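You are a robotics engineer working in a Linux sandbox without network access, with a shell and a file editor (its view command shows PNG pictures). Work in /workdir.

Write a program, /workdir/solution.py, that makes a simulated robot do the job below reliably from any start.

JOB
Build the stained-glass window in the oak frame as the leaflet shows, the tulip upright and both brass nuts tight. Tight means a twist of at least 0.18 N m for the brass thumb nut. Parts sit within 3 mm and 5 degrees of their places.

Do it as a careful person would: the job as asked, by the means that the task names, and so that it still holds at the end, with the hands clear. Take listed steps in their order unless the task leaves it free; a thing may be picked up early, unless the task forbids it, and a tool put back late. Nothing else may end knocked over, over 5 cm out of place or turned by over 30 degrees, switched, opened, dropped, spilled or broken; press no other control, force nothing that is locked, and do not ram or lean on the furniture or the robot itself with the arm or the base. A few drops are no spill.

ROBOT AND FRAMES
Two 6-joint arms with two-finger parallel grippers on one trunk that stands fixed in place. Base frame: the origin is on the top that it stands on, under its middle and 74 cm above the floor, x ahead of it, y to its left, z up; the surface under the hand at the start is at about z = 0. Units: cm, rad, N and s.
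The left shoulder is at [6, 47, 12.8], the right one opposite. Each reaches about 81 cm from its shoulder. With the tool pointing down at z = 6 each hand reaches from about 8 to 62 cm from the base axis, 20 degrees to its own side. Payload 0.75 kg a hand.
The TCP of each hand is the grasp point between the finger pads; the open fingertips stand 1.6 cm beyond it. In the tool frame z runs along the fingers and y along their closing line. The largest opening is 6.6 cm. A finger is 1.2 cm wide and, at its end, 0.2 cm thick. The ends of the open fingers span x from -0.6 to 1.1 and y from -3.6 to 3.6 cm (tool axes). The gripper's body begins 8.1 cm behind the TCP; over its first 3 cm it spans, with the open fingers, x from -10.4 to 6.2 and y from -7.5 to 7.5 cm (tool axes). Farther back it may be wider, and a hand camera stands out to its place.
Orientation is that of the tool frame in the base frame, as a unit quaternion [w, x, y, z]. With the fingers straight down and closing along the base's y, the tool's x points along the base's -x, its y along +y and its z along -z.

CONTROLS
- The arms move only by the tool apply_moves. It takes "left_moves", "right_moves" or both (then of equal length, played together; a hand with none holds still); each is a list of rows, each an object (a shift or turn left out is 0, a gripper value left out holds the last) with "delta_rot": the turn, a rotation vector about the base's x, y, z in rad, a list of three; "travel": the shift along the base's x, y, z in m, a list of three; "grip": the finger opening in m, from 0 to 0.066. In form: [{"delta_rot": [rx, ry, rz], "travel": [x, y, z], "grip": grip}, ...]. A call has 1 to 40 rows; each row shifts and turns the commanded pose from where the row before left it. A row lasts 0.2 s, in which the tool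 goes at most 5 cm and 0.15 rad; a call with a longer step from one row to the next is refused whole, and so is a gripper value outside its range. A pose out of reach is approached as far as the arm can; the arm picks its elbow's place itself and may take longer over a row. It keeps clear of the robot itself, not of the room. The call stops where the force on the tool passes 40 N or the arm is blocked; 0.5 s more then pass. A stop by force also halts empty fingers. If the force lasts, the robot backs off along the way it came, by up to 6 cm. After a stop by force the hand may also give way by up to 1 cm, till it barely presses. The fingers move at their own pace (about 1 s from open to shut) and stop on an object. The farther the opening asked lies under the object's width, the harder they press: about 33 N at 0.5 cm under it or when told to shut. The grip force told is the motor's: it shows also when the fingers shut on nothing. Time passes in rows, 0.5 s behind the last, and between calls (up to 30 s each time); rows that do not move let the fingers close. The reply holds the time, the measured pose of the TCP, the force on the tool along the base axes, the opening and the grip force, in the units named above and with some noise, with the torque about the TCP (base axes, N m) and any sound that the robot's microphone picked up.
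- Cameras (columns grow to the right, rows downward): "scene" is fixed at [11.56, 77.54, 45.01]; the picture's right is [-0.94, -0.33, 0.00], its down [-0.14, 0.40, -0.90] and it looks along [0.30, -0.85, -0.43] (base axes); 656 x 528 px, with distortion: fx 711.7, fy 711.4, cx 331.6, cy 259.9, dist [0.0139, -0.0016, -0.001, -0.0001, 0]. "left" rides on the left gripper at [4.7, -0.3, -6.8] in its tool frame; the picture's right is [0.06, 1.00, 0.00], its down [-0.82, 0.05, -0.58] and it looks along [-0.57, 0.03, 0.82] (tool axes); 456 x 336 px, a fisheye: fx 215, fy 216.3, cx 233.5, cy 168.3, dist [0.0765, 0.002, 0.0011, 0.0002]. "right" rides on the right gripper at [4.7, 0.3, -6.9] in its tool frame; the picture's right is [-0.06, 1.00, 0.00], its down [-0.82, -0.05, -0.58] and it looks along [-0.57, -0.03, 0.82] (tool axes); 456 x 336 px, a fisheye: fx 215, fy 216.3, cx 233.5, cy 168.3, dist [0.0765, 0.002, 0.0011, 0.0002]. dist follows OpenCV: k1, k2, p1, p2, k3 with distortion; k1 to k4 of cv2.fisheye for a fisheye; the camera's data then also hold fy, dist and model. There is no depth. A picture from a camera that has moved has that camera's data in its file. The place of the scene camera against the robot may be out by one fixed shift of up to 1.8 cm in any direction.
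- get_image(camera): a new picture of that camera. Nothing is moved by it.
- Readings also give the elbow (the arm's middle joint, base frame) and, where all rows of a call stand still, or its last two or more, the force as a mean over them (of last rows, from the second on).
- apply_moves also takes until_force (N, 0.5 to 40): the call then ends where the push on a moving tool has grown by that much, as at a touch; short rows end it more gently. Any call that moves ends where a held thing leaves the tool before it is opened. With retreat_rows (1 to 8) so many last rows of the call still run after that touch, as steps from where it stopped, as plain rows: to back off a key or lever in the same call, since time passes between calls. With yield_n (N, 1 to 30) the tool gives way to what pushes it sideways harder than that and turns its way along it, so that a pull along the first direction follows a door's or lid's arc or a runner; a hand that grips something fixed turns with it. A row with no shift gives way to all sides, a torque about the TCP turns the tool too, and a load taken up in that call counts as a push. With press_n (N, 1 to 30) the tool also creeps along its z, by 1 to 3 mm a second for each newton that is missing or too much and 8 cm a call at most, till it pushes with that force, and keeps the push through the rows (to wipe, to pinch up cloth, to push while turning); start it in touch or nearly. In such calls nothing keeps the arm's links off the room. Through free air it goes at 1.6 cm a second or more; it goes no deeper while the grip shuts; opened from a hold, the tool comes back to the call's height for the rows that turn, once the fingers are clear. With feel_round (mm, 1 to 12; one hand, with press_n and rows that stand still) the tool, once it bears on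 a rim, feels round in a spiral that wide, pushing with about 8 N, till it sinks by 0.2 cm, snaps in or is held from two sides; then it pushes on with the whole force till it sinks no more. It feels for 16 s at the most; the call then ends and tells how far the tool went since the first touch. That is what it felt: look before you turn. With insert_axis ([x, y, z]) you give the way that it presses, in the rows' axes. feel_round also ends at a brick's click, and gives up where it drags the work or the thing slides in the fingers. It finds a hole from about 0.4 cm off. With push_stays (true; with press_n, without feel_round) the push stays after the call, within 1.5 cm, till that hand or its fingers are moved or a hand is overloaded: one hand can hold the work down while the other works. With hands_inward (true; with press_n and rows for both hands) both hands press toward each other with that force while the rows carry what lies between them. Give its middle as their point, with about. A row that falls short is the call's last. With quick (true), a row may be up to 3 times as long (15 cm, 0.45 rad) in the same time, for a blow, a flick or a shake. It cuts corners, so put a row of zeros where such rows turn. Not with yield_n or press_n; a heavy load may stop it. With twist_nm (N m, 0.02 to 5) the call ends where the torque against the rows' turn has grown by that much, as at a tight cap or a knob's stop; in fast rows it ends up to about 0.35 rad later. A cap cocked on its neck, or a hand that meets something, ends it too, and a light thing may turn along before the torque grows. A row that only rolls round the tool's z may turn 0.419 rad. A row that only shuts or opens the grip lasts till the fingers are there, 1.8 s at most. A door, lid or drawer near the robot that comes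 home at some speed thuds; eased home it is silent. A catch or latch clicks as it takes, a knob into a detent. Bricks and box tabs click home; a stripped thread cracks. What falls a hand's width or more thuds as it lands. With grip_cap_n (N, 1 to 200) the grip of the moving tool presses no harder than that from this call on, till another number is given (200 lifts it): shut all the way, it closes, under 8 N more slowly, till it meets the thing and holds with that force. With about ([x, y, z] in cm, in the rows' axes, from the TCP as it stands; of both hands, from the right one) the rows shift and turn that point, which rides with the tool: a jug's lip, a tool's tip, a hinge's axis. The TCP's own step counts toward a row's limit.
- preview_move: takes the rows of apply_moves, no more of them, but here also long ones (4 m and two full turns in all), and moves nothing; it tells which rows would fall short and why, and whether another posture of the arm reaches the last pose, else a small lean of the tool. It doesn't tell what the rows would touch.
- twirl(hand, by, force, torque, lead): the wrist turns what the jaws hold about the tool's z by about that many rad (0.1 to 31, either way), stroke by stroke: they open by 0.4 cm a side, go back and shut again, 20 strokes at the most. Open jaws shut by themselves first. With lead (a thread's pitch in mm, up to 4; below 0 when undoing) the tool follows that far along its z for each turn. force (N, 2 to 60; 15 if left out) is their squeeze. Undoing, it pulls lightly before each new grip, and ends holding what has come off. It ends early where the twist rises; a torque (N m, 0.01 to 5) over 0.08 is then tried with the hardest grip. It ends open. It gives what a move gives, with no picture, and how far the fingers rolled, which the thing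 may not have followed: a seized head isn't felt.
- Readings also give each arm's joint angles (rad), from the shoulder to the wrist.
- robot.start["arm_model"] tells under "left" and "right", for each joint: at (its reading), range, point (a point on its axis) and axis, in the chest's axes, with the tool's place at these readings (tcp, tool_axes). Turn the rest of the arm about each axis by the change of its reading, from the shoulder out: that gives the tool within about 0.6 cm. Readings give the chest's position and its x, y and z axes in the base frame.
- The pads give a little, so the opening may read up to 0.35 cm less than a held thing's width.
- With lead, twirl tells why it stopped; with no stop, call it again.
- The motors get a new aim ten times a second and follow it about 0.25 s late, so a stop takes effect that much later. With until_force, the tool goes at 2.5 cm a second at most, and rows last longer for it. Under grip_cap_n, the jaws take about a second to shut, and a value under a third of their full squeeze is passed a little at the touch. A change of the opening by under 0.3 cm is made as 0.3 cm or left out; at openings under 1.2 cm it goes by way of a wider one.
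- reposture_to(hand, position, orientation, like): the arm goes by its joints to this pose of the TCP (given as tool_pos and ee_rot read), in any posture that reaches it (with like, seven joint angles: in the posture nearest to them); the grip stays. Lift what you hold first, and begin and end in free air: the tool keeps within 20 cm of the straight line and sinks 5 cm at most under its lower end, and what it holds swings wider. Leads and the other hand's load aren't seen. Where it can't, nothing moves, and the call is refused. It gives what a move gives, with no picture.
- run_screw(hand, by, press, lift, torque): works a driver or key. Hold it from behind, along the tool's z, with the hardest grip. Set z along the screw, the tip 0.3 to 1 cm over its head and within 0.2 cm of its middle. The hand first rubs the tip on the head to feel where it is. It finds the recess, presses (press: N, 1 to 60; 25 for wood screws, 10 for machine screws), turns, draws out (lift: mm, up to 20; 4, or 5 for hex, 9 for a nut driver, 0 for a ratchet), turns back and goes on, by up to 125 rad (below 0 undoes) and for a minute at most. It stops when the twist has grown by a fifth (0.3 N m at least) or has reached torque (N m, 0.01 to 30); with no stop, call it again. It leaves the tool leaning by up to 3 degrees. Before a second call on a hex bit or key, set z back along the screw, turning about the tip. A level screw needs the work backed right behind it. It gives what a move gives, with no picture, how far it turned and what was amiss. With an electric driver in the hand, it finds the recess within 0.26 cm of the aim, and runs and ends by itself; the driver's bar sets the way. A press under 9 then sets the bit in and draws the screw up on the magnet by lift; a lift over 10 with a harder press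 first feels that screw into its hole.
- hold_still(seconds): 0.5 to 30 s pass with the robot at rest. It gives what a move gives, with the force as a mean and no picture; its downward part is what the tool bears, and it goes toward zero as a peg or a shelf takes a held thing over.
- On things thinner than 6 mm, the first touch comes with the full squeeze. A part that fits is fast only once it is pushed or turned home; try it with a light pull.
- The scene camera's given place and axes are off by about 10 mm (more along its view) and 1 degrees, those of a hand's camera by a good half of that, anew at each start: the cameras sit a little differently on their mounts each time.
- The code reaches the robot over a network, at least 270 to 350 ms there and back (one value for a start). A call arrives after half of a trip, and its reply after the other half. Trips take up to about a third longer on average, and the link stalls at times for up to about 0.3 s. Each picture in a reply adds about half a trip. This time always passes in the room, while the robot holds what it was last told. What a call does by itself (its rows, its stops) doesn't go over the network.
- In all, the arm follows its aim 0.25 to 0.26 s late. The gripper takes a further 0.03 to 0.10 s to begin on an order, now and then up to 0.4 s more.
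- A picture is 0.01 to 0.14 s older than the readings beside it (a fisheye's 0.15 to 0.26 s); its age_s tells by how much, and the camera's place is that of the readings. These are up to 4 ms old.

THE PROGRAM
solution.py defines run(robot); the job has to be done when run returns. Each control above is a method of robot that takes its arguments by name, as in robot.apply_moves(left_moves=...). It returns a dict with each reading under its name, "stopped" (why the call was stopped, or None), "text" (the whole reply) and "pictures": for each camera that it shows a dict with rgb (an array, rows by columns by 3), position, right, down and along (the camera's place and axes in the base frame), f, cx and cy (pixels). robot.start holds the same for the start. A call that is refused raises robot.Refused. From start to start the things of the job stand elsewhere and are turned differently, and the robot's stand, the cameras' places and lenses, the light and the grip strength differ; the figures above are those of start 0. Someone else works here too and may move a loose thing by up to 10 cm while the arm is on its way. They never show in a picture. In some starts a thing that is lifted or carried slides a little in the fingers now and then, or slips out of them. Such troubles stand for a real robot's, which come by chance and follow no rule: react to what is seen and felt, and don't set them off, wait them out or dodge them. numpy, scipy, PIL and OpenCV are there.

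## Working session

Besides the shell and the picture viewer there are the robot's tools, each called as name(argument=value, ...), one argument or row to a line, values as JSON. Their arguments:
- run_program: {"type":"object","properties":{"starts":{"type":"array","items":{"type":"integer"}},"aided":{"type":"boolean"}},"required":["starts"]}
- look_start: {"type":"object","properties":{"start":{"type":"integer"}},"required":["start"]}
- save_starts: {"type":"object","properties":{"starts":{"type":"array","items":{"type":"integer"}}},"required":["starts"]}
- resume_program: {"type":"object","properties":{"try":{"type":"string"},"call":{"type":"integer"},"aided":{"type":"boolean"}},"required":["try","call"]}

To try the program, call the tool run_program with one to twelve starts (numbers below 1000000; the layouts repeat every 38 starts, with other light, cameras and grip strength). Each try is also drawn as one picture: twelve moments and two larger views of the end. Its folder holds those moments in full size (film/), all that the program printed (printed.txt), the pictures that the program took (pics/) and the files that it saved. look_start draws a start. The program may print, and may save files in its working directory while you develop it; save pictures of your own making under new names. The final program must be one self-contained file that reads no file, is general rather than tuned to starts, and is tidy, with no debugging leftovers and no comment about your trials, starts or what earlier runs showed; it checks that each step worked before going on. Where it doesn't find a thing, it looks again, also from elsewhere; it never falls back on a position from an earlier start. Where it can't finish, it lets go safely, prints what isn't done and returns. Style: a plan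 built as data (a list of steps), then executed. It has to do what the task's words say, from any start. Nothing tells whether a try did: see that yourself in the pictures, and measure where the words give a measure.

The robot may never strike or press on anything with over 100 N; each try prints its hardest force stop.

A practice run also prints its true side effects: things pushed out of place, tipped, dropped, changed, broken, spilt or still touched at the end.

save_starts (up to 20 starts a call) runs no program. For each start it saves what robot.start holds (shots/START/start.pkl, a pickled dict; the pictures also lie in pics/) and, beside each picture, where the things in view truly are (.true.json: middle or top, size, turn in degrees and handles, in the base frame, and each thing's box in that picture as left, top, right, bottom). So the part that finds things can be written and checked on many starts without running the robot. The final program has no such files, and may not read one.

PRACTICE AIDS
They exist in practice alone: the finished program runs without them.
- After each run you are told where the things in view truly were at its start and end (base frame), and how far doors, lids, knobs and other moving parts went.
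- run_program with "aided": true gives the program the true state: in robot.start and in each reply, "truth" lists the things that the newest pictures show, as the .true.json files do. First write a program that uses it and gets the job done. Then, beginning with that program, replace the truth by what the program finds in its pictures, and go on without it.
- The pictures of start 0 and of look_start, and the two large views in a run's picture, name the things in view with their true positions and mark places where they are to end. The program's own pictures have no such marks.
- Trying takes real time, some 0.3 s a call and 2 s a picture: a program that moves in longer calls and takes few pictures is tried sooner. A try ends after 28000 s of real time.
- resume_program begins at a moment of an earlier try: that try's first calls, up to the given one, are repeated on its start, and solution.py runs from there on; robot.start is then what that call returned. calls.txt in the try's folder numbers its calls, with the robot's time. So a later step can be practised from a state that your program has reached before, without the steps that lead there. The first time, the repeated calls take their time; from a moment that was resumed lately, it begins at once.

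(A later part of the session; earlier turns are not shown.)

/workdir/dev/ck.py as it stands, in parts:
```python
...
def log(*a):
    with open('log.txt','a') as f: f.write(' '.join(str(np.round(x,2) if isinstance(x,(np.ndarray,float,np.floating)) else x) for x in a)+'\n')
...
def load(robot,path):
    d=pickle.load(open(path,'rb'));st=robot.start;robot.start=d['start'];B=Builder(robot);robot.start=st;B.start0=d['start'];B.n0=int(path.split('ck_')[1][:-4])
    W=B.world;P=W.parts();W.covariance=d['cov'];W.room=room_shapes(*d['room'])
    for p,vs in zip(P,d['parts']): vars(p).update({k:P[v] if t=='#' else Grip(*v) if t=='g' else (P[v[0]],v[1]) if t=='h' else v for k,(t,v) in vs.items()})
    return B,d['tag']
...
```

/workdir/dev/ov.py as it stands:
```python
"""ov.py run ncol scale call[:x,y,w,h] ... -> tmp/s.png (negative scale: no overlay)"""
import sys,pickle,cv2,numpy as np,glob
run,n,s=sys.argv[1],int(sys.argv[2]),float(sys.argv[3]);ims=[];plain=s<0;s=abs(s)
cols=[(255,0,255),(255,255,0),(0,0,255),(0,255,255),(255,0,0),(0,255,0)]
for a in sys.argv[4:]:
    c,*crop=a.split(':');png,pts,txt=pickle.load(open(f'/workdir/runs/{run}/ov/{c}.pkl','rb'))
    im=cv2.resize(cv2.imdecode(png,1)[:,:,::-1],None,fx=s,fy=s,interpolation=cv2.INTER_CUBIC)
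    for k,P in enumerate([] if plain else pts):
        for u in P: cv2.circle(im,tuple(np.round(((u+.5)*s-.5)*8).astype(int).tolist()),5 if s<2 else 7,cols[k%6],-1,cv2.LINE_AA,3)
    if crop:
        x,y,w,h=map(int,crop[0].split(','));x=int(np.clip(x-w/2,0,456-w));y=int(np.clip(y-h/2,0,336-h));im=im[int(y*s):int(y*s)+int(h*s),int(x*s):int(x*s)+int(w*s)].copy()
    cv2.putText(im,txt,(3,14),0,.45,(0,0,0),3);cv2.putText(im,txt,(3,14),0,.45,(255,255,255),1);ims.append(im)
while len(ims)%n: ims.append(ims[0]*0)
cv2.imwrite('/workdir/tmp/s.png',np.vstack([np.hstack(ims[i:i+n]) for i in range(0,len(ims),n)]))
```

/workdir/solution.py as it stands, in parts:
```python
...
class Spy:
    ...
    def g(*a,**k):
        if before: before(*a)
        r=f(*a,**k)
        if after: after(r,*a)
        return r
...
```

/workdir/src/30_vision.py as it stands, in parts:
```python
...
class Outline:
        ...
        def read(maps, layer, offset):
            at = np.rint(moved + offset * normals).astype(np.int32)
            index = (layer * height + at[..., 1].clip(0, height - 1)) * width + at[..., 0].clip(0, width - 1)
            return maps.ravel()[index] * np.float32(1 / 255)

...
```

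```bash
cd /workdir && cat src/60_plan.py
```

```text
# ---------------------------------------------------------------- choosing grips

# A part comes straight down to its seat. `entry` is how high above it the part first meets its
# guides, and `drop` from how high it may slide home where the hand cannot follow it.
Seat = namedtuple('Seat', 'place entry drop')
# A pick tells the tool's pose against the thing and its opening; the grip is the hold after it has shut.
Pick = namedtuple('Pick', 'cost arm grip tool opening')
# A loose thing may be taken askew, for the closing fingers turn it into line.
Style = namedtuple('Style', 'cost room yaw tilt')
STYLES = sorted(Style(narrow + 0.12 * abs(yaw) + 0.16 * abs(tilt), room, yaw * DEG, tilt * DEG)
                for narrow, room in ((0, 2.0), (0.5, 1.3)) for yaw in (0, -18, 18, -32, 32) for tilt in (0, -12, 12, -24, 24))
HOVER, STAND_OFF, SOFT_DROP = 2.0, 5.0, 7.5
HAND_OVER_COST, PUT_DOWN_COST = 6.0, 9.0
NUT_OPENING, STROKE_STEP = 3.6, 10 * DEG


def opening_for(grip, room=2.0):
    return round(min(grip.width + room, WIDEST), 1)


def lift_for(thing):
    """How far a thing has to rise to be free of what it rests in."""
    if thing.parent and thing.parent.kind is FRAME:
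        return STUD_TOP + 0.5 - carry(thing.place, thing.kind.shape.corners)[:, 2].min()
    return 4.5 if thing.kind is LONG else 3.8 if thing.kind is PANE else 3.0


def raised(places, heights):
    """Each of the poses at each of the heights above it."""
    return np.array([shift(z=height) for height in heights]) @ places[:, None]


def tip_lift(tools):
    """How far to raise poses of the tool for a held thing and the fingertips to clear the table."""
    return 0.2 + np.maximum(-carry(tools, fingertips(3.0))[..., 2].min(-1), 0)


def by_width(grips):
    """The numbers of the grips, in groups of one width."""
    return {width: [number for number, grip in enumerate(grips) if grip.width == width]
            for width in {grip.width for grip in grips}}


def nearness(gaps, margin):
    """What it costs to come so near to an obstacle."""
    return np.where(gaps > margin, 1.2 * np.maximum(1.5 - gaps, 0) ** 2 + 30 * np.maximum(0.35 - gaps, 0) ** 2, np.inf)


def strain(room):
    """What it costs to come so near to a joint's limit."""
    return np.where(room > 0.01, 75 * np.maximum(0.2 - room, 0) ** 2 + 2500 * np.maximum(0.07 - room, 0) ** 2, np.inf)


def path_costs(arm, tools, obstacles, opening, margin):
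    """For rows of poses: what each pose costs for being near an obstacle or a joint's limit."""
    joints = arm.joints_for(tools)
    room = joint_room(arm.side, joints)
    gaps, usable = np.full(room.shape, -1.0), (room > 0.01).all(1) & (np.ptp(joints, axis=1) < 1.5).all(1)
    if usable.any():
        gaps[usable] = clearance(arm, joints[usable].reshape(-1, 6), obstacles, opening, cap=1.5).reshape(-1, tools.shape[1])
    return nearness(gaps, margin) + strain(room)


def table_costs(tools, opening):
    """What poses cost for bringing the hand's body or the wrist near the table."""
    corners = hand_shape(opening).corners
    body = np.r_[corners[corners[:, 2] < -2], box(4.5, 4.5, (-HAND - 4, -HAND), BLACK).corners]
    return nearness(carry(tools, body)[..., 2].min(1), 0.2)


def second_holds(kind, held, grips):
    """For each of the grips the tool poses with which another hand can take it beside the one that holds."""
    tools = np.array([twin @ grip.tool for grip in grips for twin in kind.twins])
    free = norm(carry(tools, -12 * Z[None])[:, 0] - carry(held.tool, -12 * Z)) > 15
    giver = [(hand_shape(opening_for(held, 1.0)), held.tool)]
    for (width, group), back in itertools.product(by_width(grips).items(), (0, 2, 4)):
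        rows = free & np.isin(np.arange(len(tools)) // len(kind.twins), group)
        if rows.any():
            free[rows] = shape_clearance(hand_shape(opening_for(grips[group[0]])), tools[rows] @ shift(z=-back), giver, 1.0) > 0.5
    return [own[usable] for own, usable in zip(tools.reshape(len(grips), -1, 4, 4), free.reshape(len(grips), -1))]


class Planner:
    """Chooses hands and grips. It leaves the idle arm out of account, as that makes room when asked."""

    def __init__(self, world):
        self.world, self.passes = world, {}

    def surroundings(self, thing):
        return self.world.room + self.world.shapes([thing])

    def picks(self, thing, place, arm, style=STYLES[0]):
        """For each of the kind's grips the best way to take the thing from that place."""
        kind, scene, result = thing.kind, self.world.shapes([thing]), {}
        obstacles = self.surroundings(thing)[1:] + [(kind.shape, place)]
        heights = carry(place, kind.shape.corners)[:, 2]
        for width, group in by_width(kind.grips).items():
            opening = opening_for(kind.grips[group[0]], style.room)
            holds = place @ np.array([twin @ kind.grips[number].tool for number in group for twin in kind.twins])
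            pads = poses(np.eye(3), carry(holds, PAD[None])[:, 0])
            tools = pads @ turn(Z, style.yaw) @ invert(pads) @ holds @ shift(*PAD) @ turn(X, style.tilt) @ shift(*-PAD)
            tips = carry(tools, fingertips(opening, opening + 1.0))
            floor = support_height(scene, tips.reshape(-1, 3)[:, :2]).reshape(len(tools), -1) + min(0.18, np.ptp(heights) / 5)
            lifts = poses(np.eye(3), np.maximum(floor - tips[..., 2], 0).max(1)[:, None] * Z)
            holds, tools = lifts @ holds, lifts @ tools
            depth = heights.max() - carry(tools, fingertips(width))[..., 2].reshape(-1, 2, 2).min(2).max(1)
            way = np.stack([tools @ shift(z=-STAND_OFF), tools @ shift(z=-STAND_OFF / 2), tools], 1)
            costs = path_costs(arm, way, obstacles, opening, 0.03).max(1) + 1.5 * (1 + tools[:, 2, 2]) + style.cost
            costs += table_costs(tools, opening)
            for failed in thing.failed_picks:
                costs += 3.0 * np.maximum(np.abs(tools[:, :3, 1] @ failed[:3, 1]) * (tools[:, :3, 2] @ failed[:3, 2]), 0) ** 12
            costs += strain(joint_room(arm.side, arm.joints_for(shift(z=lift_for(thing)) @ tools))) / 2
            costs += np.where(depth > 0.25, 15 * np.maximum(0.7 - depth, 0), np.inf)
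            for number, row in zip(group, np.arange(len(costs)).reshape(len(group), -1)):
                best, grip = row[costs[row].argmin()], kind.grips[number]
                result[number] = Pick(costs[best] + grip.cost, arm, grip._replace(tool=invert(place) @ holds[best]),
                                      invert(place) @ tools[best], opening)
        return [result[number] for number in range(len(kind.grips))]

    def placings(self, thing, seat, arm, grips):
        """For each grip: the cost of seating the thing, its pose there, and how high above that it is let go."""
        kind, obstacles = thing.kind, self.surroundings(thing)
        places = seat.place @ np.array(kind.twins)
        heights = np.r_[np.arange(0, min(seat.drop, seat.entry) + 0.1, 0.5), seat.entry, seat.entry + HOVER]
        result = [(np.inf, None, None)] * len(grips)
        for width, group in by_width(grips).items():
            group = [number for number in group if grips[number].seating < NEVER]
            if not group:
                continue
            tools = np.array([place @ grips[number].tool for number in group for place in places])
            costs = path_costs(arm, raised(tools, heights), obstacles, width + 0.4, 0.15)
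            worst = np.maximum.accumulate(costs[:, ::-1], 1)[:, :1:-1] + heights[:-2] + 6.0 * (heights[:-2] > SOFT_DROP)
            total = (worst.min(1) + 2.0 * (1 + tools[:, 2, 2]) * (kind is not LONG)).reshape(len(group), -1)
            for row, number in enumerate(group):
                twin = total[row].argmin()
                release = heights[worst[row * len(places) + twin].argmin()]
                result[number] = total[row, twin] + grips[number].seating, places[twin], release
        return result

    def outlook(self, thing, seat):
        """For each arm and each of the kind's grips: what it costs to seat the thing, with up to three hand-overs."""
        kind = thing.kind
        outlook = direct = {arm: np.array([cost for cost, _, _ in self.placings(thing, seat, arm, kind.grips)])
                            for arm in self.world.arms}
        if kind is not NUT and kind.name not in self.passes:
            self.passes[kind.name] = np.array([
                [grip.cost + HAND_OVER_COST if len(holds) else np.inf
                 for grip, holds in zip(kind.grips, second_holds(kind, held, kind.grips))] for held in kind.grips])
        for _ in range(0 if kind is NUT else 3):
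            outlook = {arm: np.minimum(direct[arm], (self.passes[kind.name] + outlook[arm.other]).min(1)) for arm in direct}
        return outlook

    def best_pick(self, thing, place, outlook, styles, limit=np.inf):
        """The pick that leads to the seat at the least cost, with that cost; or None."""
        least, best = min(costs.min() for costs in outlook.values()), None
        for style, arm in itertools.product(styles, self.world.arms):
            if style.cost + least + 1.0 < limit:
                for pick, later in zip(self.picks(thing, place, arm, style), outlook[arm]):
                    if pick.cost + later < limit:
                        limit, best = pick.cost + later, pick._replace(cost=pick.cost + later)
        return best

    def choose(self, things, outlook):
        """Which of these things to take, and how. One that lies loose may be put down and taken anew."""
        least, best, limit = min(costs.min() for costs in outlook.values()), (None, None), np.inf
        for styles, thing in itertools.product((STYLES[:2], STYLES[2:]), things):
            later = outlook
            if thing.parent is None and thing.kind in (SHORT, NUT, RAIL):
                later = {arm: np.minimum(costs, least + PUT_DOWN_COST + 3.0) for arm, costs in outlook.items()}
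            elif styles[0] is not STYLES[0]:
                continue
            pick = self.best_pick(thing, thing.world(), later, styles, limit)
            if pick:
                best, limit = (thing, pick), pick.cost
        return best

    def meeting(self, thing, giver, held, hold, count=2500):
        """The giver's readings at which the other hand can take the thing in that hold; or None."""
        taker, obstacles = giver.other, self.surroundings(thing)
        spots = RANDOM.uniform((14, -22, 16), (40, 22, 42), (count, 3))
        places = poses(Rotation.random(count, RANDOM).as_matrix(), spots) @ shift(*-thing.kind.shape.middle)
        givers, takers = (arm.joints_for(np.stack([places @ tool, places @ tool @ shift(z=-STAND_OFF)], 1))
                          for arm, tool in ((giver, held.tool), (taker, hold)))
        room = np.minimum(joint_room(giver.side, givers).min(1), joint_room(taker.side, takers).min(1))
        for index in np.argsort(-np.minimum(room, 0.35) + 0.002 * way_between(givers[:, 0], giver.joints))[:40]:
            load = thing.kind.shape, invert(held.tool)
            if (room[index] > 0.08 and clearance(giver, givers[index], obstacles, load=load).min() > 2.9
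                    and clearance(taker, takers[index], obstacles + giver.shapes(givers[index, 0])[:2]).min() > 2.9):
                return givers[index, 0]
        return None

    def takeover(self, thing, giver, held, outlook, limit):
        """The best pick for the other hand, with what it costs from there on, and the giver's readings for it."""
        grips = thing.kind.grips
        if thing.kind is NUT or not outlook[giver.other].min() + HAND_OVER_COST < limit:
            return None, None
        options = [(later + grip.cost + HAND_OVER_COST, grip, hold) for grip, later, holds
                   in zip(grips, outlook[giver.other], second_holds(thing.kind, held, grips)) for hold in holds]
        for cost, grip, hold in sorted(options, key=lambda option: option[0])[:12]:
            joints = self.meeting(thing, giver, held, hold) if cost < limit else None
            if joints is not None:
                return Pick(cost, giver.other, grip._replace(tool=hold), hold, opening_for(grip)), joints
        return None, None

    def resting_places(self, thing, arm, held, anyhow=False, count=600):
        """Free places on the table where the hand can lay the thing down, the easiest first; or let it go there anyhow."""
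        kind, obstacles = thing.kind, self.surroundings(thing)
        ways = [rest.place @ twin for rest in kind.rests if rest.rarity != TIPPED for twin in kind.twins[:4]]
        hanging = turn(Y, np.pi) @ invert(held.tool)
        ways.append(shift(z=-carry(hanging, kind.shape.corners)[:, 2].min()) @ hanging)
        which = RANDOM.integers(len(ways) - 1 + anyhow, size=count)
        places = poses(Rotation.from_rotvec(RANDOM.uniform(-np.pi, np.pi, (count, 1)) * Z).as_matrix(),
                       RANDOM.uniform((14, -38, 0), (48, 32, 0), (count, 3))) @ np.array(ways)[which]
        lifts = tip_lift(places @ held.tool)
        tools = poses(np.eye(3), lifts[:, None] * Z) @ places @ held.tool
        costs = path_costs(arm, raised(tools, (0, STAND_OFF)), obstacles, opening_for(held, 1.0), 0.03).max(1) + 8.0 * lifts
        costs += 2.0 * (1 + tools[:, 2, 2]) + 20.0 * (which == len(ways) - 1) + 10.0 * (np.abs(places[:, 2, 2]) < 0.5)
        gaps = shape_clearance(kind.shape, places, obstacles[1:], 5.0)
        costs += np.where(gaps > 1.5, 5.0 - gaps, np.inf)
        return [places[index] for index in np.argsort(costs) if np.isfinite(costs[index])]

    def stopover(self, thing, arm, held, outlook, limit):
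        """The place to lay the thing down at, if taking it anew from there costs less than the limit; or None."""
        best, limit = None, limit - PUT_DOWN_COST
        if thing.kind in (SHORT, NUT, RAIL) and min(costs.min() for costs in outlook.values()) + 1.0 < limit:
            for number, place in enumerate(self.resting_places(thing, arm, held)[:60]):
                if best is not None and number >= 12:
                    break
                pick = self.best_pick(thing, place, outlook, STYLES[:1], limit)
                if pick:
                    best, limit = place, pick.cost
        return best

    def stroke(self, nut, seat):
        """The pick from which a nut on its stud is turned best, and the angle of the clockwise stroke from there."""
        obstacles, angles, best = self.surroundings(nut), -STROKE_STEP * np.arange(36), (np.inf, None, None)
        turns = np.array([turn(Z, angle) for angle in angles])
        for arm, grip in itertools.product(self.world.arms, NUT.grips):
            tools = seat.place @ turns @ grip.tool
            costs = path_costs(arm, raised(tools, (0.1, 0.7)), obstacles, NUT_OPENING, 0.03).max(1)
            first = path_costs(arm, np.stack([tools, tools @ shift(z=-STAND_OFF)], 1), obstacles, NUT_OPENING, 0.03)[:, 1]
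            jumps = np.abs(arm.joints_for(tools) - np.roll(arm.joints_for(tools), 1, 0)).max(1) > 3 * STROKE_STEP
            worst = np.maximum(costs, first) + 4.0 * (1 + grip.tool[2, 2])
            for steps in range(1, 19):
                worst = np.maximum(worst, np.roll(np.where(jumps, np.inf, costs + 4.0 * (1 + grip.tool[2, 2])), -steps))
                if steps >= 3 and worst.min() + 50 / steps < best[0]:
                    hold = turns[worst.argmin()] @ grip.tool
                    best = worst.min() + 50 / steps, Pick(0.0, arm, grip._replace(tool=hold), hold, NUT_OPENING), steps
        if best[1] is None:
            raise Trouble('no hand can turn the nut')
        return best[1], best[2] * STROKE_STEP
```

```bash
cd /workdir && cat > dev/lc.py <<'E'
import sys,glob,re,collections
out=collections.defaultdict(list)
for d in sorted(sum((glob.glob(f'/workdir/runs/{a}_*') for a in sys.argv[1:]),[])):
    L=open(d+'/log.txt').read().split('\n')
    for i,l in enumerate(L):
        if l.startswith(' located'):
            j=i-1;tr=[]
            while j>0 and not L[j].startswith(('    at','  stroke',' located','STEP')):
                m=re.match(r'   try (\S+) +\[(.*)\] (\S+)',L[j])
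                if m: tr.append((m[1],float(m[2].split()[2]),float(m[3])))
                j-=1
            tr=tr[::-1]
            if not tr: continue
            z0=tr[0][1];groups=[]
            for n,z,q in tr:
                if z==z0: groups.append([q])
                else: groups[-1].append(q)
            out[tr[0][0]].append((d[-3:],[(g[0],max(g[1:],default=0)) for g in groups]))
for k,v in out.items():
    first=sorted(g[-1][0] for _,g in v)
    print(k,len(v),'final marks',first[:6],'median',first[len(first)//2],'attempts',collections.Counter(len(g) for _,g in v))
    print('   ',[(n,g) for n,g in v if len(g)>2 or g[-1][0]<.48])
E
python3 dev/lc.py 025 021; sed -n 22,104p src/20_shapes.py
```

```text
long 47 final marks [0.52, 0.58, 0.58, 0.59, 0.6, 0.6] median 0.73 attempts Counter({1: 47})
    []
blue 45 final marks [0.4, 0.48, 0.5, 0.51, 0.51, 0.53] median 0.64 attempts Counter({1: 30, 2: 14, 4: 1})
    [('425', [(0.05, 0.37), (0.31, 0.44), (0.19, 0.33), (0.4, 0.39)])]
leaf 23 final marks [0.47, 0.49, 0.5, 0.5, 0.51, 0.52] median 0.6 attempts Counter({2: 15, 1: 8})
    [('423', [(0.46, 0.5), (0.47, 0.51)])]
short 64 final marks [0.3, 0.34, 0.5, 0.51, 0.52, 0.52] median 0.59 attempts Counter({1: 56, 2: 6, 3: 1, 4: 1})
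    [('425', [(0.07, 0.09), (0.38, 0.37), (0.34, 0.41)]), ('624', [(0.29, 0.32), (0.24, 0.28), (0.32, 0.33), (0.3, 0.28)])]
amber 35 final marks [0.28, 0.51, 0.55, 0.6, 0.61, 0.61] median 0.71 attempts Counter({1: 34, 4: 1})
    [('425', [(0.23, 0.34), (0.32, 0.36), (0.29, 0.42), (0.28, 0.31)])]
tulip 18 final marks [0.52, 0.53, 0.62, 0.63, 0.64, 0.65] median 0.67 attempts Counter({1: 18})
    []
brass 66 final marks [0.5, 0.51, 0.53, 0.53, 0.53, 0.54] median 0.62 attempts Counter({1: 61, 2: 5})
    []
def mirrored(solids, axis):
    return solids + [s._replace(corners=s.corners * (1 - 2 * axis)) for s in solids]


class Shape:
    """A union of convex solids, with points along its edges for fitting it and for keeping clear of it."""

    def __init__(self, solids, step=0.15):
        planes, paint, self.first, edges = [], [], [], []
        for solid in solids:
            hull = ConvexHull(solid.corners)
            own = np.unique(hull.equations.round(6) + 0.0, axis=0)
            self.first.append(len(planes))
            planes += list(own)
            faced = solid.face_material is not None
            paint += [solid.face_material if faced and abs(p[1]) > 0.9 else solid.material for p in own]
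            for i, neighbours in enumerate(hull.neighbors):
                for k, j in enumerate(neighbours):
                    sides = hull.equations[[i, j], :3]
                    if i < j and sides[0] @ sides[1] < 0.9999:
                        edges.append((solid.corners[np.delete(hull.simplices[i], k)], sides, solid.round))
        self.solids, self.planes, self.paint = solids, np.array(planes, np.float32), np.array(paint)
        self.corners = np.unique(np.concatenate([s.corners for s in solids]), axis=0)
        self.bounds = np.array([self.corners.min(0), self.corners.max(0)])
        self.middle, self.half = self.bounds.mean(0), np.ptp(self.bounds, axis=0) / 2
        self._sample(edges, step)
        self.rim = np.r_[self.corners, self.points[self.spacing >= 4 * step]]

    def _sample(self, edges, step):
        rows = []
        for number, ((a, b), sides, is_round) in enumerate(edges):
            count = max(1, round(norm(b - a) / step))
            k = np.arange(count)
            away = np.abs(k - count // 2)
            level = np.where(away == 0, 2 * count, away & -away)
            fixed = np.r_[unit(b - a), sides.ravel(), number, is_round, sides[0] @ sides[1] > 0.85]
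            rows.append(np.c_[a + ((k + 0.5) / count)[:, None] * (b - a), np.tile(fixed, (count, 1)), level])
        rows = np.concatenate(rows)
        filled = sum((self.distance(rows[:, :3] + 0.01 * (i * rows[:, 6:9] + j * rows[:, 9:12])) < -1e-4).astype(int)
                     for i, j in ((1, -1), (-1, 1), (1, 1)))
        rows = rows[np.where(rows[:, 13] > 0, filled < 3, filled % 2 == 0) | (rows[:, 14] > 0) & (filled < 3)]
        self.points, self.tangents, self.sides = rows[:, :3], rows[:, 3:6], rows[:, 6:12].reshape(-1, 2, 3)
        self.edge, self.soft, self.spacing = rows[:, 12].astype(int), rows[:, 14] > 0, rows[:, 15] * step

    def rough_distance(self, points):
        return norm(np.maximum(np.abs(points - self.middle) - self.half, 0))

    def distance(self, points):
        """How far points lie outside it; near an edge somewhat less than that."""
        heights = self.planes[:, :3] @ points.T.astype(np.float32) + self.planes[:, 3:]
        return np.min([part.max(0) for part in np.split(heights, self.first[1:])], 0)

    def gaps(self, points, cap, radii=0.0):
        """For each row of points, or of balls, the least distance from it, up to `cap`."""
        rough = self.rough_distance(points)
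        near = rough - radii < cap
        if near.any():
            rough[near] = np.maximum(self.distance(points[near]), np.where(rough[near] > 0, rough[near], -np.inf))
        return np.minimum((rough - radii).min(1), cap)

    def overlap(self, place, others):
        """The share of its edges that lie inside other shapes."""
        points = carry(place, self.rim)
        return sum(np.mean(shape.distance(carry(invert(at), points)) < -0.12) for shape, at in others)

    def cast(self, origin, rays, depth):
        """For the rays that meet it nearer than `depth`: their indices, depths and planes."""
        ends = (self.bounds - origin)[:, None] / np.where(np.abs(rays) < 1e-9, 1e-9, rays)
        near, far = ends.min(0).max(1), ends.max(0).min(1)
        which = np.flatnonzero((near < far) & (far > 0) & (near < depth))
        if not len(which):
            return which, which, which
        slope = self.planes[:, :3] @ rays[which].T.astype(np.float32)
        slope[slope == 0] = 1e-9
        cut = -(self.planes[:, :3] @ origin + self.planes[:, 3]).astype(np.float32)[:, None] / slope
        inward = np.where(slope < 0, cut, -np.inf)
        enter = np.maximum.reduceat(inward, self.first)
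        leave = np.minimum.reduceat(np.where(slope > 0, cut, np.inf), self.first)
        hit = np.where((enter < leave) & (enter > 0), enter, np.inf).min(0)
        met = hit < depth[which]
        return which[met], hit[met], (inward[:, met] == hit[met]).argmax(0)
```

```bash
cd /workdir && python3 - <<'E'
import glob,json,collections
c=collections.Counter()
for f in glob.glob('shots/*/**/*.true.json',recursive=True):
    d=json.load(open(f));d=d if isinstance(d,list) else d.get('things',d)
    for t in d:
        if isinstance(t,dict) and 'short' in t['name']: c[(f.split('/')[1],tuple(t['centre']),t['tilt'])]=1
print(collections.Counter((k[2]) for k in c))
print([k for k in c if k[2]>5][:20])
E
for r in 625:10 633:7 631:3 626:6; do echo == $r; n=${r#*:}; grep -vE "^  pic|^   try|^CK|held-err|  see |^    at|  aim|  hold" runs/025_start${r%:*}/log.txt | sed -n "/STEP $n /,/STEP $((n+1)) /p" | cut -c1-150 | head -40; done
```

```text
Counter({0: 197, 90: 4, 14: 3, 18: 2, 16: 2, 6: 1})
[('536', (18.3, -23.9, 0.5), 90), ('17', (25.1, -29.7, 1.4), 18), ('26', (25.6, -30.1, 0.5), 90), ('207', (25.1, -29.7, 1.4), 18), ('21', (30.9, -25.0, 1.1), 14), ('211', (30.9, -25.0, 1.1), 14), ('553', (30.9, -25.0, 1.1), 14), ('208', (29.8, -22.7, 1.3), 16), ('18', (29.8, -22.7, 1.3), 16), ('37', (22.8, -27.4, 0.8), 6), ('4', (18.3, -23.9, 0.5), 90), ('28', (32.3, -26.4, 0.5), 90)]
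== 625:10
STEP 10 amber pane
  reach 514 amber pane [38.05 33.37  4.6 ] left w 0.4 open 2.4 cost 1.86 askew [0. 0. 0.] misses 0
  shut 522 0.29 lean 20 [-0.01 -0.   -0.03  0.    0.01 -0.  ]
DROP 525 amber pane [39.73 22.51 16.07]
TROUBLE 527 the amber pane has slipped out of the fingers
 SEARCH 527 amber pane [39.72 22.45 16.11]
    TRUTH 530 amber pane [46.  26.9  2.5] -3.0 90
 found 532 [47.26 26.56  1.41] [-0.18  0.98  0.04]
  reach 532 amber pane [47.26 26.56  1.41] left w 6.0 open 6.6 cost 14.86 askew [0. 0. 0.] misses 0
    TRUTH 535 window leaflet [55.1 15.7 13.3] -93.0 0
    TRUTH 537 amber pane [43.9 27.   0.2] -5.0 90
    TRUTH 537 window leaflet [56.2 15.4 13.3] -96.0 0
TROUBLE 538 the amber pane is not seen where it was
 SEARCH 538 amber pane [47.23 26.53  1.62]
 found 542 [44.44 26.77  0.22] [0.   1.   0.01]
TROUBLE 542 no hand can bring the amber pane to its place
 SEARCH 542 amber pane [44.44 26.77  0.22]
 found 546 [44.43 26.75  0.11] [ 0.01  1.   -0.02]
TROUBLE 546 no hand can bring the amber pane to its place
 SEARCH 546 amber pane [44.43 26.75  0.11]
 found 550 [44.43 26.77  0.13] [-0.01  1.   -0.01]
TROUBLE 550 no hand can bring the amber pane to its place
 SEARCH 550 amber pane [44.43 26.77  0.13]
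 found 554 [44.44 26.75  0.15] [-0.01  1.    0.01]
  reach 554 amber pane [44.44 26.75  0.15] left w 6.0 open 6.6 cost 23.1 askew [0. 0. 0.] misses 1
  shut 561 5.89 lean 2 [-0.    0.08  0.02 -0.01  0.    0.  ]
 HANDOVER 563
  reach 566 amber pane [18.84  2.57 27.17] right w 0.4 open 2.4 cost 7.44 askew [0. 0. 0.] misses 1
  shut 575 0.29 lean 49 [-0.05  0.   -0.04  0.   -0.06  0.  ]
 over 580 release 0.0 lean 30 frame-err [ 0.11 -0.47]
    TRUTH 608 amber pane [35.4  3.2 15.4] -93.0 0
 located 609 [ 0.06 -0.03  0.04 -0.18 -0.5  -0.28]
STEP 11 top rail
== 633:7
STEP 7 short strip
  reach 470 short strip [ 50.64 -20.13   0.59] right w 1.2 open 3.2 cost 20.87 askew [0. 0. 0.] misses 0
TROUBLE 476 the short strip is not seen where it was
 SEARCH 476 short strip [ 50.64 -20.13   0.59]
 found 481 [56.84 -9.21  0.51] [-0.23  0.05  0.97]
  reach 481 short strip [56.84 -9.21  0.51] right w 6.0 open 6.6 cost 38.03 askew [-24.  -0.   0.] misses 1
TROUBLE 487 the short strip is not seen where it was
 SEARCH 487 short strip [56.22 -9.18  0.44]
 found 491 [ 50.64 -20.37   0.48] [ 0.05  1.   -0.06]
  reach 491 short strip [ 50.64 -20.37   0.48] right w 1.2 open 3.2 cost 23.52 askew [0. 0. 0.] misses 2
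TROUBLE 496 the short strip is not seen where it was
 SEARCH 496 short strip [ 50.64 -20.37   0.48]
 found 501 [ 49.27 -11.35   0.55] [-0.08  0.02  1.  ]
  reach 501 short strip [ 49.27 -11.35   0.55] right w 6.0 open 6.6 cost 29.29 askew [0. 0. 0.] misses 3
TROUBLE 507 the short strip is not seen where it was
 SEARCH 507 short strip [ 49.21 -11.33   0.5 ]
 found 511 [ 41.8  -13.35   0.45] [-0.06  1.   -0.02]
TROUBLE 511 no hand can bring the short strip to its place
 SEARCH 511 short strip [ 41.8  -13.35   0.45]
 found 515 [ 41.34 -13.56   0.58] [ 0.04 -0.02  1.  ]
TROUBLE 515 no hand can bring the short strip to its place
 SEARCH 515 short strip [ 41.34 -13.56   0.58]
 found 519 [ 50.68 -20.24   0.45] [-0.07  0.99  0.11]
  reach 519 short strip [ 50.68 -20.24   0.45] right w 1.2 open 3.2 cost 25.65 askew [ 3.35  2.04 17.57] misses 4
  shut 529 0.79 lean 16 [-0.27  0.16  0.   -0.   -0.   -0.5 ]
 PUTDOWN 531 [20.75 -3.27  0.6 ]
  reach 538 short strip [20.75 -3.27  0.6 ] right w 0.9 open 2.9 cost 10.01 askew [0. 0. 0.] misses 4
    TRUTH 542 short lead strip [20.7 -3.4  0.6] -47.0 0
  shut 546 0.79 lean 41 [0.08 0.   0.11 0.   0.13 0.  ]
 over 550 release 6.5 lean 40 frame-err [0.15 0.11]
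    TRUTH 565 short lead strip [54.7 -4.2 11.3] -164.0 0
 located 566 [ 0.05  0.08  0.02  9.57 -0.45  0.72]
STEP 8 amber pane
== 631:3
STEP 3 leaf pane
  reach 129 leaf pane [33.66 30.65  4.6 ] left w 0.4 open 2.4 cost 11.05 askew [0. 0. 0.] misses 0
  shut 137 0.29 lean 30 [-0.02  0.    0.12 -0.   -0.19  0.  ]
 over 141 release 4.0 lean 29 frame-err [ 0.06 -0.29]
TROUBLE 232 a pose is out of reach
 HANDOVER 232
TROUBLE 239 the leaf pane has slid in the fingers
 HANDOVER 239
  reach 246 leaf pane [ 20.64 -11.05  17.89] right w 0.4 open 2.4 cost 23.35 askew [0. 0. 0.] misses 0
  shut 254 0.29 lean 18 [-0.18  0.    0.12 -0.   -0.02 -0.  ]
 HANDOVER 257
    TRUTH 260 crank [29.2 52.5  3. ] 0.0 0
  reach 262 leaf pane [38.5  -1.75 32.82] left w 0.4 open 2.4 cost 19.29 askew [0. 0. 0.] misses 0
  shut 272 0.29 lean 50 [-0.02  0.    0.35  0.    0.42  0.  ]
 HANDOVER 275
  reach 282 leaf pane [15.81  2.44 32.07] right w 0.4 open 2.4 cost 13.29 askew [0. 0. 0.] misses 0
  shut 291 0.29 lean 51 [-0.07  0.    0.04  0.    0.04  0.  ]
 over 296 release 4.0 lean 30 frame-err [ 0.08 -0.33]
    TRUTH 317 leaf pane [35.9 -1.4  7.2] 91.0 0
 located 323 [ 0.    0.01  0.04 -0.12 -0.2  -0.17]
STEP 4 blue pane
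== 626:6
STEP 6 short strip
  reach 344 short strip [ 13.68 -25.14   0.6 ] right w 0.9 open 2.9 cost 11.07 askew [0. 0. 0.] misses 0
  shut 352 0.8 lean 31 [ 0.08 -0.    0.02  0.   -0.04  0.  ]
 HANDOVER 354
  reach 357 short strip [24.84  1.03 35.45] left w 0.9 open 2.9 cost 9.23 askew [0. 0. 0.] misses 0
  shut 365 0.8 lean 80 [ 0.22  0.   -0.16  0.    0.45  0.  ]
 over 372 release 0.5 lean 0 frame-err [-0.2  -0.23]
TROUBLE 489 the short strip does not go in
 over 491 release 0.5 lean 1 frame-err [-0.18 -0.25]
    TRUTH 539 short lead strip [29.2  6.3 11.3] -164.0 180
 located 540 [-0.    0.05 -0.03  0.22  0.25 -0.58]
STEP 7 short strip
```

```bash
cd /workdir && grep -vE "^   try|^CK" runs/025_start631/log.txt | sed -n "/over 141/,/TROUBLE 239/p" | cut -c1-130 | grep -vE "aim" | awk '/^    at/{n++; if(n%1) next} {print}' | head -130
```

```text
 over 141 release 4.0 lean 29 frame-err [ 0.06 -0.29]
  see 142 right True 16.53 [-0.65 -0.73  0.19]
    held-err 143 [0.01 0.01 0.05] tilt 1 1
  hold 143 0.29 [  1.98  -0.    -1.28  89.28   0.   155.23]
  pic 143 l 
    held-err 144 [0.01 0.01 0.05] tilt 1 1
  pic 144 r  oa0.79 lo0.74 lo0.56 le0.38 le0.52
    at 145 -0.07 [-0.08 -0.1 ] z [15.92 15.99] F [  8.45 -11.68   6.21]
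    held-err 146 [ 0.05 -0.15 -0.03] tilt 1 1
  hold 146 0.29 [  2.16  -0.07  -1.17  85.8    0.31 155.36]
  pic 146 l 
    held-err 147 [ 0.05 -0.15 -0.03] tilt 1 1
  pic 147 r  oa0.78 lo0.65 lo0.53 le0.56 le0.56
    at 148 -0.01 [0.04 0.06] z [15.96 15.99] F [ 5.63 -7.9   3.01]
    at 149 -0.09 [0.03 0.05] z [15.93 15.87] F [  7.72 -11.04  10.09]
    at 150 -0.01 [0.   0.01] z [16.27 16.31] F [-7.52  9.9  -6.37]
    at 151 -0.02 [-0.14 -0.15] z [16.15 16.15] F [  9.74 -13.66   6.23]
    at 152 -0.01 [-0.14 -0.13] z [15.99 15.91] F [  9.16 -11.87   8.28]
    at 153 0.03 [-0.11 -0.13] z [16.59 16.62] F [-6.73  9.06 -5.64]
    at 154 0.04 [-0.07 -0.04] z [16.31 16.3 ] F [  9.56 -13.87   6.25]
    at 155 0.15 [0.03 0.02] z [16.29 16.3 ] F [  9.72 -13.78   6.59]
    at 156 0.03 [ 0.01 -0.01] z [15.97 15.9 ] F [  8.62 -12.13   8.65]
    at 157 0.1 [-0.04 -0.04] z [16.61 16.61] F [-7.76 10.46 -6.51]
    at 158 -0.12 [-0.01  0.  ] z [16.25 16.26] F [  9.6  -13.17   5.91]
    at 159 -0.15 [0.08 0.07] z [15.89 15.82] F [  9.17 -12.29   7.9 ]
    at 160 -0.06 [0.04 0.05] z [16.68 16.67] F [-7.44  9.71 -6.67]
  see 162 right True 18.02 [-0.83  0.5   0.26]
    held-err 163 [ 0.06 -0.1  -0.01] tilt 0 0
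  hold 163 0.29 [  2.15  -0.09  -1.16  85.77   0.35 155.02]
  pic 163 l 
    held-err 164 [ 0.06 -0.1  -0.01] tilt 0 0
  pic 164 r  oa0.78 lo0.56 lo0.57 le0.57 le0.67
    at 165 0.01 [ 0.03 -0.01] z [16.73 16.72] F [ 10.01 -13.46   6.36]
    held-err 166 [-0.04 -0.72  0.04] tilt 1 0
  hold 166 0.29 [  1.56  -0.09  -0.86  86.74   0.43 154.36]
  pic 166 l 
    held-err 167 [ 0.06 -0.72  0.04] tilt 1 0
  pic 167 r  oa0.77 lo0.55 lo0.56 le0.64 le0.64
    at 168 -0.04 [-0.    0.01] z [16.24 16.23] F [  9.91 -13.48   6.47]
    at 169 -0.05 [-0.08 -0.07] z [16.09 15.99] F [  8.44 -11.04   8.56]
    at 170 0.02 [-0.06 -0.02] z [16.63 16.61] F [-7.65 10.45 -7.44]
    at 171 0.08 [-0.03 -0.08] z [16.57 16.58] F [  9.9  -13.35   6.05]
    at 172 0.14 [-0.05 -0.03] z [16.   16.05] F [ 10.08 -13.26   6.25]
    at 173 0.09 [-0.06 -0.06] z [16.12 15.99] F [  8.39 -10.96   8.42]
    at 174 0.06 [0.01 0.02] z [16.66 16.62] F [-7.58 10.38 -7.14]
    at 175 0.02 [0.17 0.19] z [16.44 16.44] F [  9.84 -13.77   6.53]
    at 176 0.02 [0.16 0.15] z [16.31 16.31] F [  9.92 -13.81   6.49]
    at 177 0.05 [0.17 0.17] z [16.04 15.96] F [  8.24 -11.05   8.55]
    at 178 0.1 [0.22 0.17] z [16.59 16.6 ] F [-7.91 10.45 -6.93]
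    at 179 -0.21 [-0.14 -0.12] z [16.48 16.43] F [  9.99 -13.88   6.4 ]
    at 180 -0.09 [-0.1  -0.07] z [16.32 16.33] F [  9.86 -13.38   6.02]
    at 181 -0.15 [ 0.01 -0.02] z [16.05 15.97] F [  8.63 -10.97   8.71]
    at 182 -0.1 [-0.05 -0.07] z [16.61 16.6 ] F [-7.8  10.75 -7.  ]
  see 184 right True 24.58 [-0.49  0.09  0.87]
    held-err 185 [-0.02 -0.69  0.03] tilt 1 0
  hold 185 0.29 [  1.55  -0.09  -0.89  86.6    0.36 154.43]
  pic 185 l 
    held-err 186 [-0.02 -0.69  0.03] tilt 1 0
  pic 186 r  oa0.86 lo0.49 lo0.58 le0.41 le0.54 le0.40
  see 187 right True 16.91 [-0.7  -0.62  0.37]
    held-err 188 [ 0.02 -0.74  0.12] tilt 1 0
  hold 188 0.29 [  1.55  -0.08  -0.88  86.62   0.38 154.45]
  pic 188 l 
    held-err 189 [ 0.02 -0.74  0.12] tilt 1 0
  pic 189 r  oa0.82 lo0.68 lo0.59 le0.46 le0.63
    at 190 0.04 [-0.19 -0.18] z [16.53 16.54] F [  8.66 -12.07   4.48]
    held-err 191 [ 0.08 -0.08 -0.05] tilt 1 0
  hold 191 0.29 [  2.2   -0.08  -1.12  85.58   0.31 154.93]
  pic 191 l 
    held-err 192 [ 0.08 -0.08 -0.05] tilt 1 0
  pic 192 r  oa0.82 lo0.70 lo0.58 le0.62 le0.63
    at 193 0.07 [0.2  0.19] z [16.49 16.5 ] F [  7.88 -10.47   5.1 ]
    at 194 -0.18 [0.04 0.08] z [15.96 15.94] F [  9.73 -13.2    6.58]
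    at 195 0.01 [0.22 0.2 ] z [16.06 16.08] F [  9.52 -13.09   6.13]
    at 196 -0.09 [0.18 0.18] z [15.95 15.9 ] F [  8.56 -11.41   8.42]
    at 197 -0.03 [0.18 0.16] z [16.48 16.48] F [-7.53 10.23 -6.49]
    at 198 -0.13 [-0.07 -0.04] z [16.54 16.53] F [  8.44 -11.81   4.97]
    at 199 -0.15 [-0.06 -0.07] z [16.16 16.17] F [  9.39 -12.54   5.14]
    at 200 -0.12 [-0.07 -0.05] z [15.93 15.87] F [ 3.93 -6.27  2.48]
    at 201 -0.13 [-0.07 -0.09] z [16.65 16.64] F [-5.01  6.21 -3.75]
    at 202 -0.07 [-0.14 -0.15] z [16.54 16.53] F [  7.88 -11.1    4.18]
    at 203 -0.06 [-0.23 -0.21] z [16.05 15.96] F [ 6.27 -8.38  6.03]
    at 204 -0.06 [-0.21 -0.19] z [16.64 16.62] F [-6.45  8.38 -5.17]
    at 205 -0.13 [-0.02 -0.02] z [16.53 16.51] F [  9.03 -12.74   5.13]
    at 206 -0.24 [0.16 0.16] z [16.42 16.4 ] F [  8.91 -12.38   5.28]
    at 207 -0.12 [0.17 0.17] z [16.   15.94] F [-2.99  3.58 -3.01]
    at 208 -0.13 [-0. -0.] z [16.6  16.63] F [-5.52  7.62 -4.15]
  see 210 right True 22.81 [-0.97  0.14  0.22]
    held-err 211 [ 0.09 -0.06  1.44] tilt 4 2
  hold 211 0.29 [  2.18  -0.08  -1.13  85.39   0.2  154.95]
  pic 211 l 
    held-err 212 [ 0.09 -0.06  1.44] tilt 4 2
  pic 212 r  oa0.76 lo0.83 lo0.79 le0.32 le0.34
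    at 213 -0.0 [0.04 0.03] z [16.48 16.46] F [  8.34 -12.16   5.  ]
    held-err 214 [-0.16  0.05  0.23] tilt 4 0
  hold 214 0.29 [  2.18  -0.08  -1.13  85.39   0.2  154.97]
  pic 214 l 
    held-err 215 [-0.16  0.05  0.23] tilt 4 0
  pic 215 r  oa0.79 lo0.81 lo0.84 le0.44 le0.38 le0.42
    at 216 0.11 [-0.13 -0.16] z [16.32 16.33] F [  9.07 -12.55   5.17]
    at 217 0.09 [-0.13 -0.11] z [16.03 15.95] F [  8.35 -10.76   9.19]
    at 218 0.23 [-0.1  -0.06] z [16.36 16.4 ] F [-7.27 10.53 -6.57]
    at 219 -0.19 [-0.11 -0.13] z [16.43 16.42] F [  6.83 -10.22   3.67]
    at 220 -0.22 [0.06 0.07] z [16.32 16.34] F [ 5.81 -8.29  2.53]
    at 221 -0.32 [-0.03 -0.04] z [16.05 15.94] F [  7.84 -10.42   9.31]
    at 222 -0.26 [-0.14 -0.12] z [16.44 16.43] F [-6.09  8.75 -5.31]
    at 223 0.13 [-0.04 -0.01] z [16.5  16.49] F [  9.59 -13.14   5.77]
    at 224 0.08 [0.13 0.11] z [16.36 16.37] F [  9.56 -12.93   5.55]
    at 225 -0.07 [0.1  0.06] z [16.   15.93] F [  9.   -12.09   7.68]
    at 226 0.04 [0.03 0.02] z [16.73 16.73] F [-6.25  9.1  -5.84]
    at 227 -0.22 [-0.15 -0.15] z [16.31 16.29] F [  7.66 -10.04   3.26]
    at 228 -0.15 [-0.1  -0.12] z [16.04 15.97] F [ 1.19 -1.67  1.32]
    at 229 -0.39 [-0.29 -0.31] z [17.6  17.46] F [-4.29  6.37 -3.48]
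  see 230 right True 22.83 [-0.5   0.61  0.61]
    held-err 231 [ 0.14 -0.14  2.46] tilt 4 4
  hold 231 0.29 [  2.18  -0.08  -1.11  85.4    0.22 154.99]
  pic 231 l 
    held-err 232 [ 0.14 -0.14  2.46] tilt 4 4
TROUBLE 232 a pose is out of reach
 HANDOVER 232
  pic 232 r  oa0.83 lo0.85 lo0.67 le0.50 le0.44
    held-err 236 [-1.32 -1.48 -2.22] tilt 50 45
  hold 236 0.29 [  3.48  -0.06   1.52  87.36   0.13 154.38]
  pic 236 l 
  see 238 right True 17.55 [-0.43 -0.87 -0.23]
    held-err 239 [-1.34 -1.43 -2.25] tilt 50 45
TROUBLE 239 the leaf pane has slid in the fingers
```

```bash
cd /workdir && python3 dev/ov.py 025_start631 3 2 144:228,110,300,220 147:228,110,300,220 164:228,110,300,220 167:228,110,300,220 189:228,110,300,220 212:228,110,300,220
```

```text
(no output)
```

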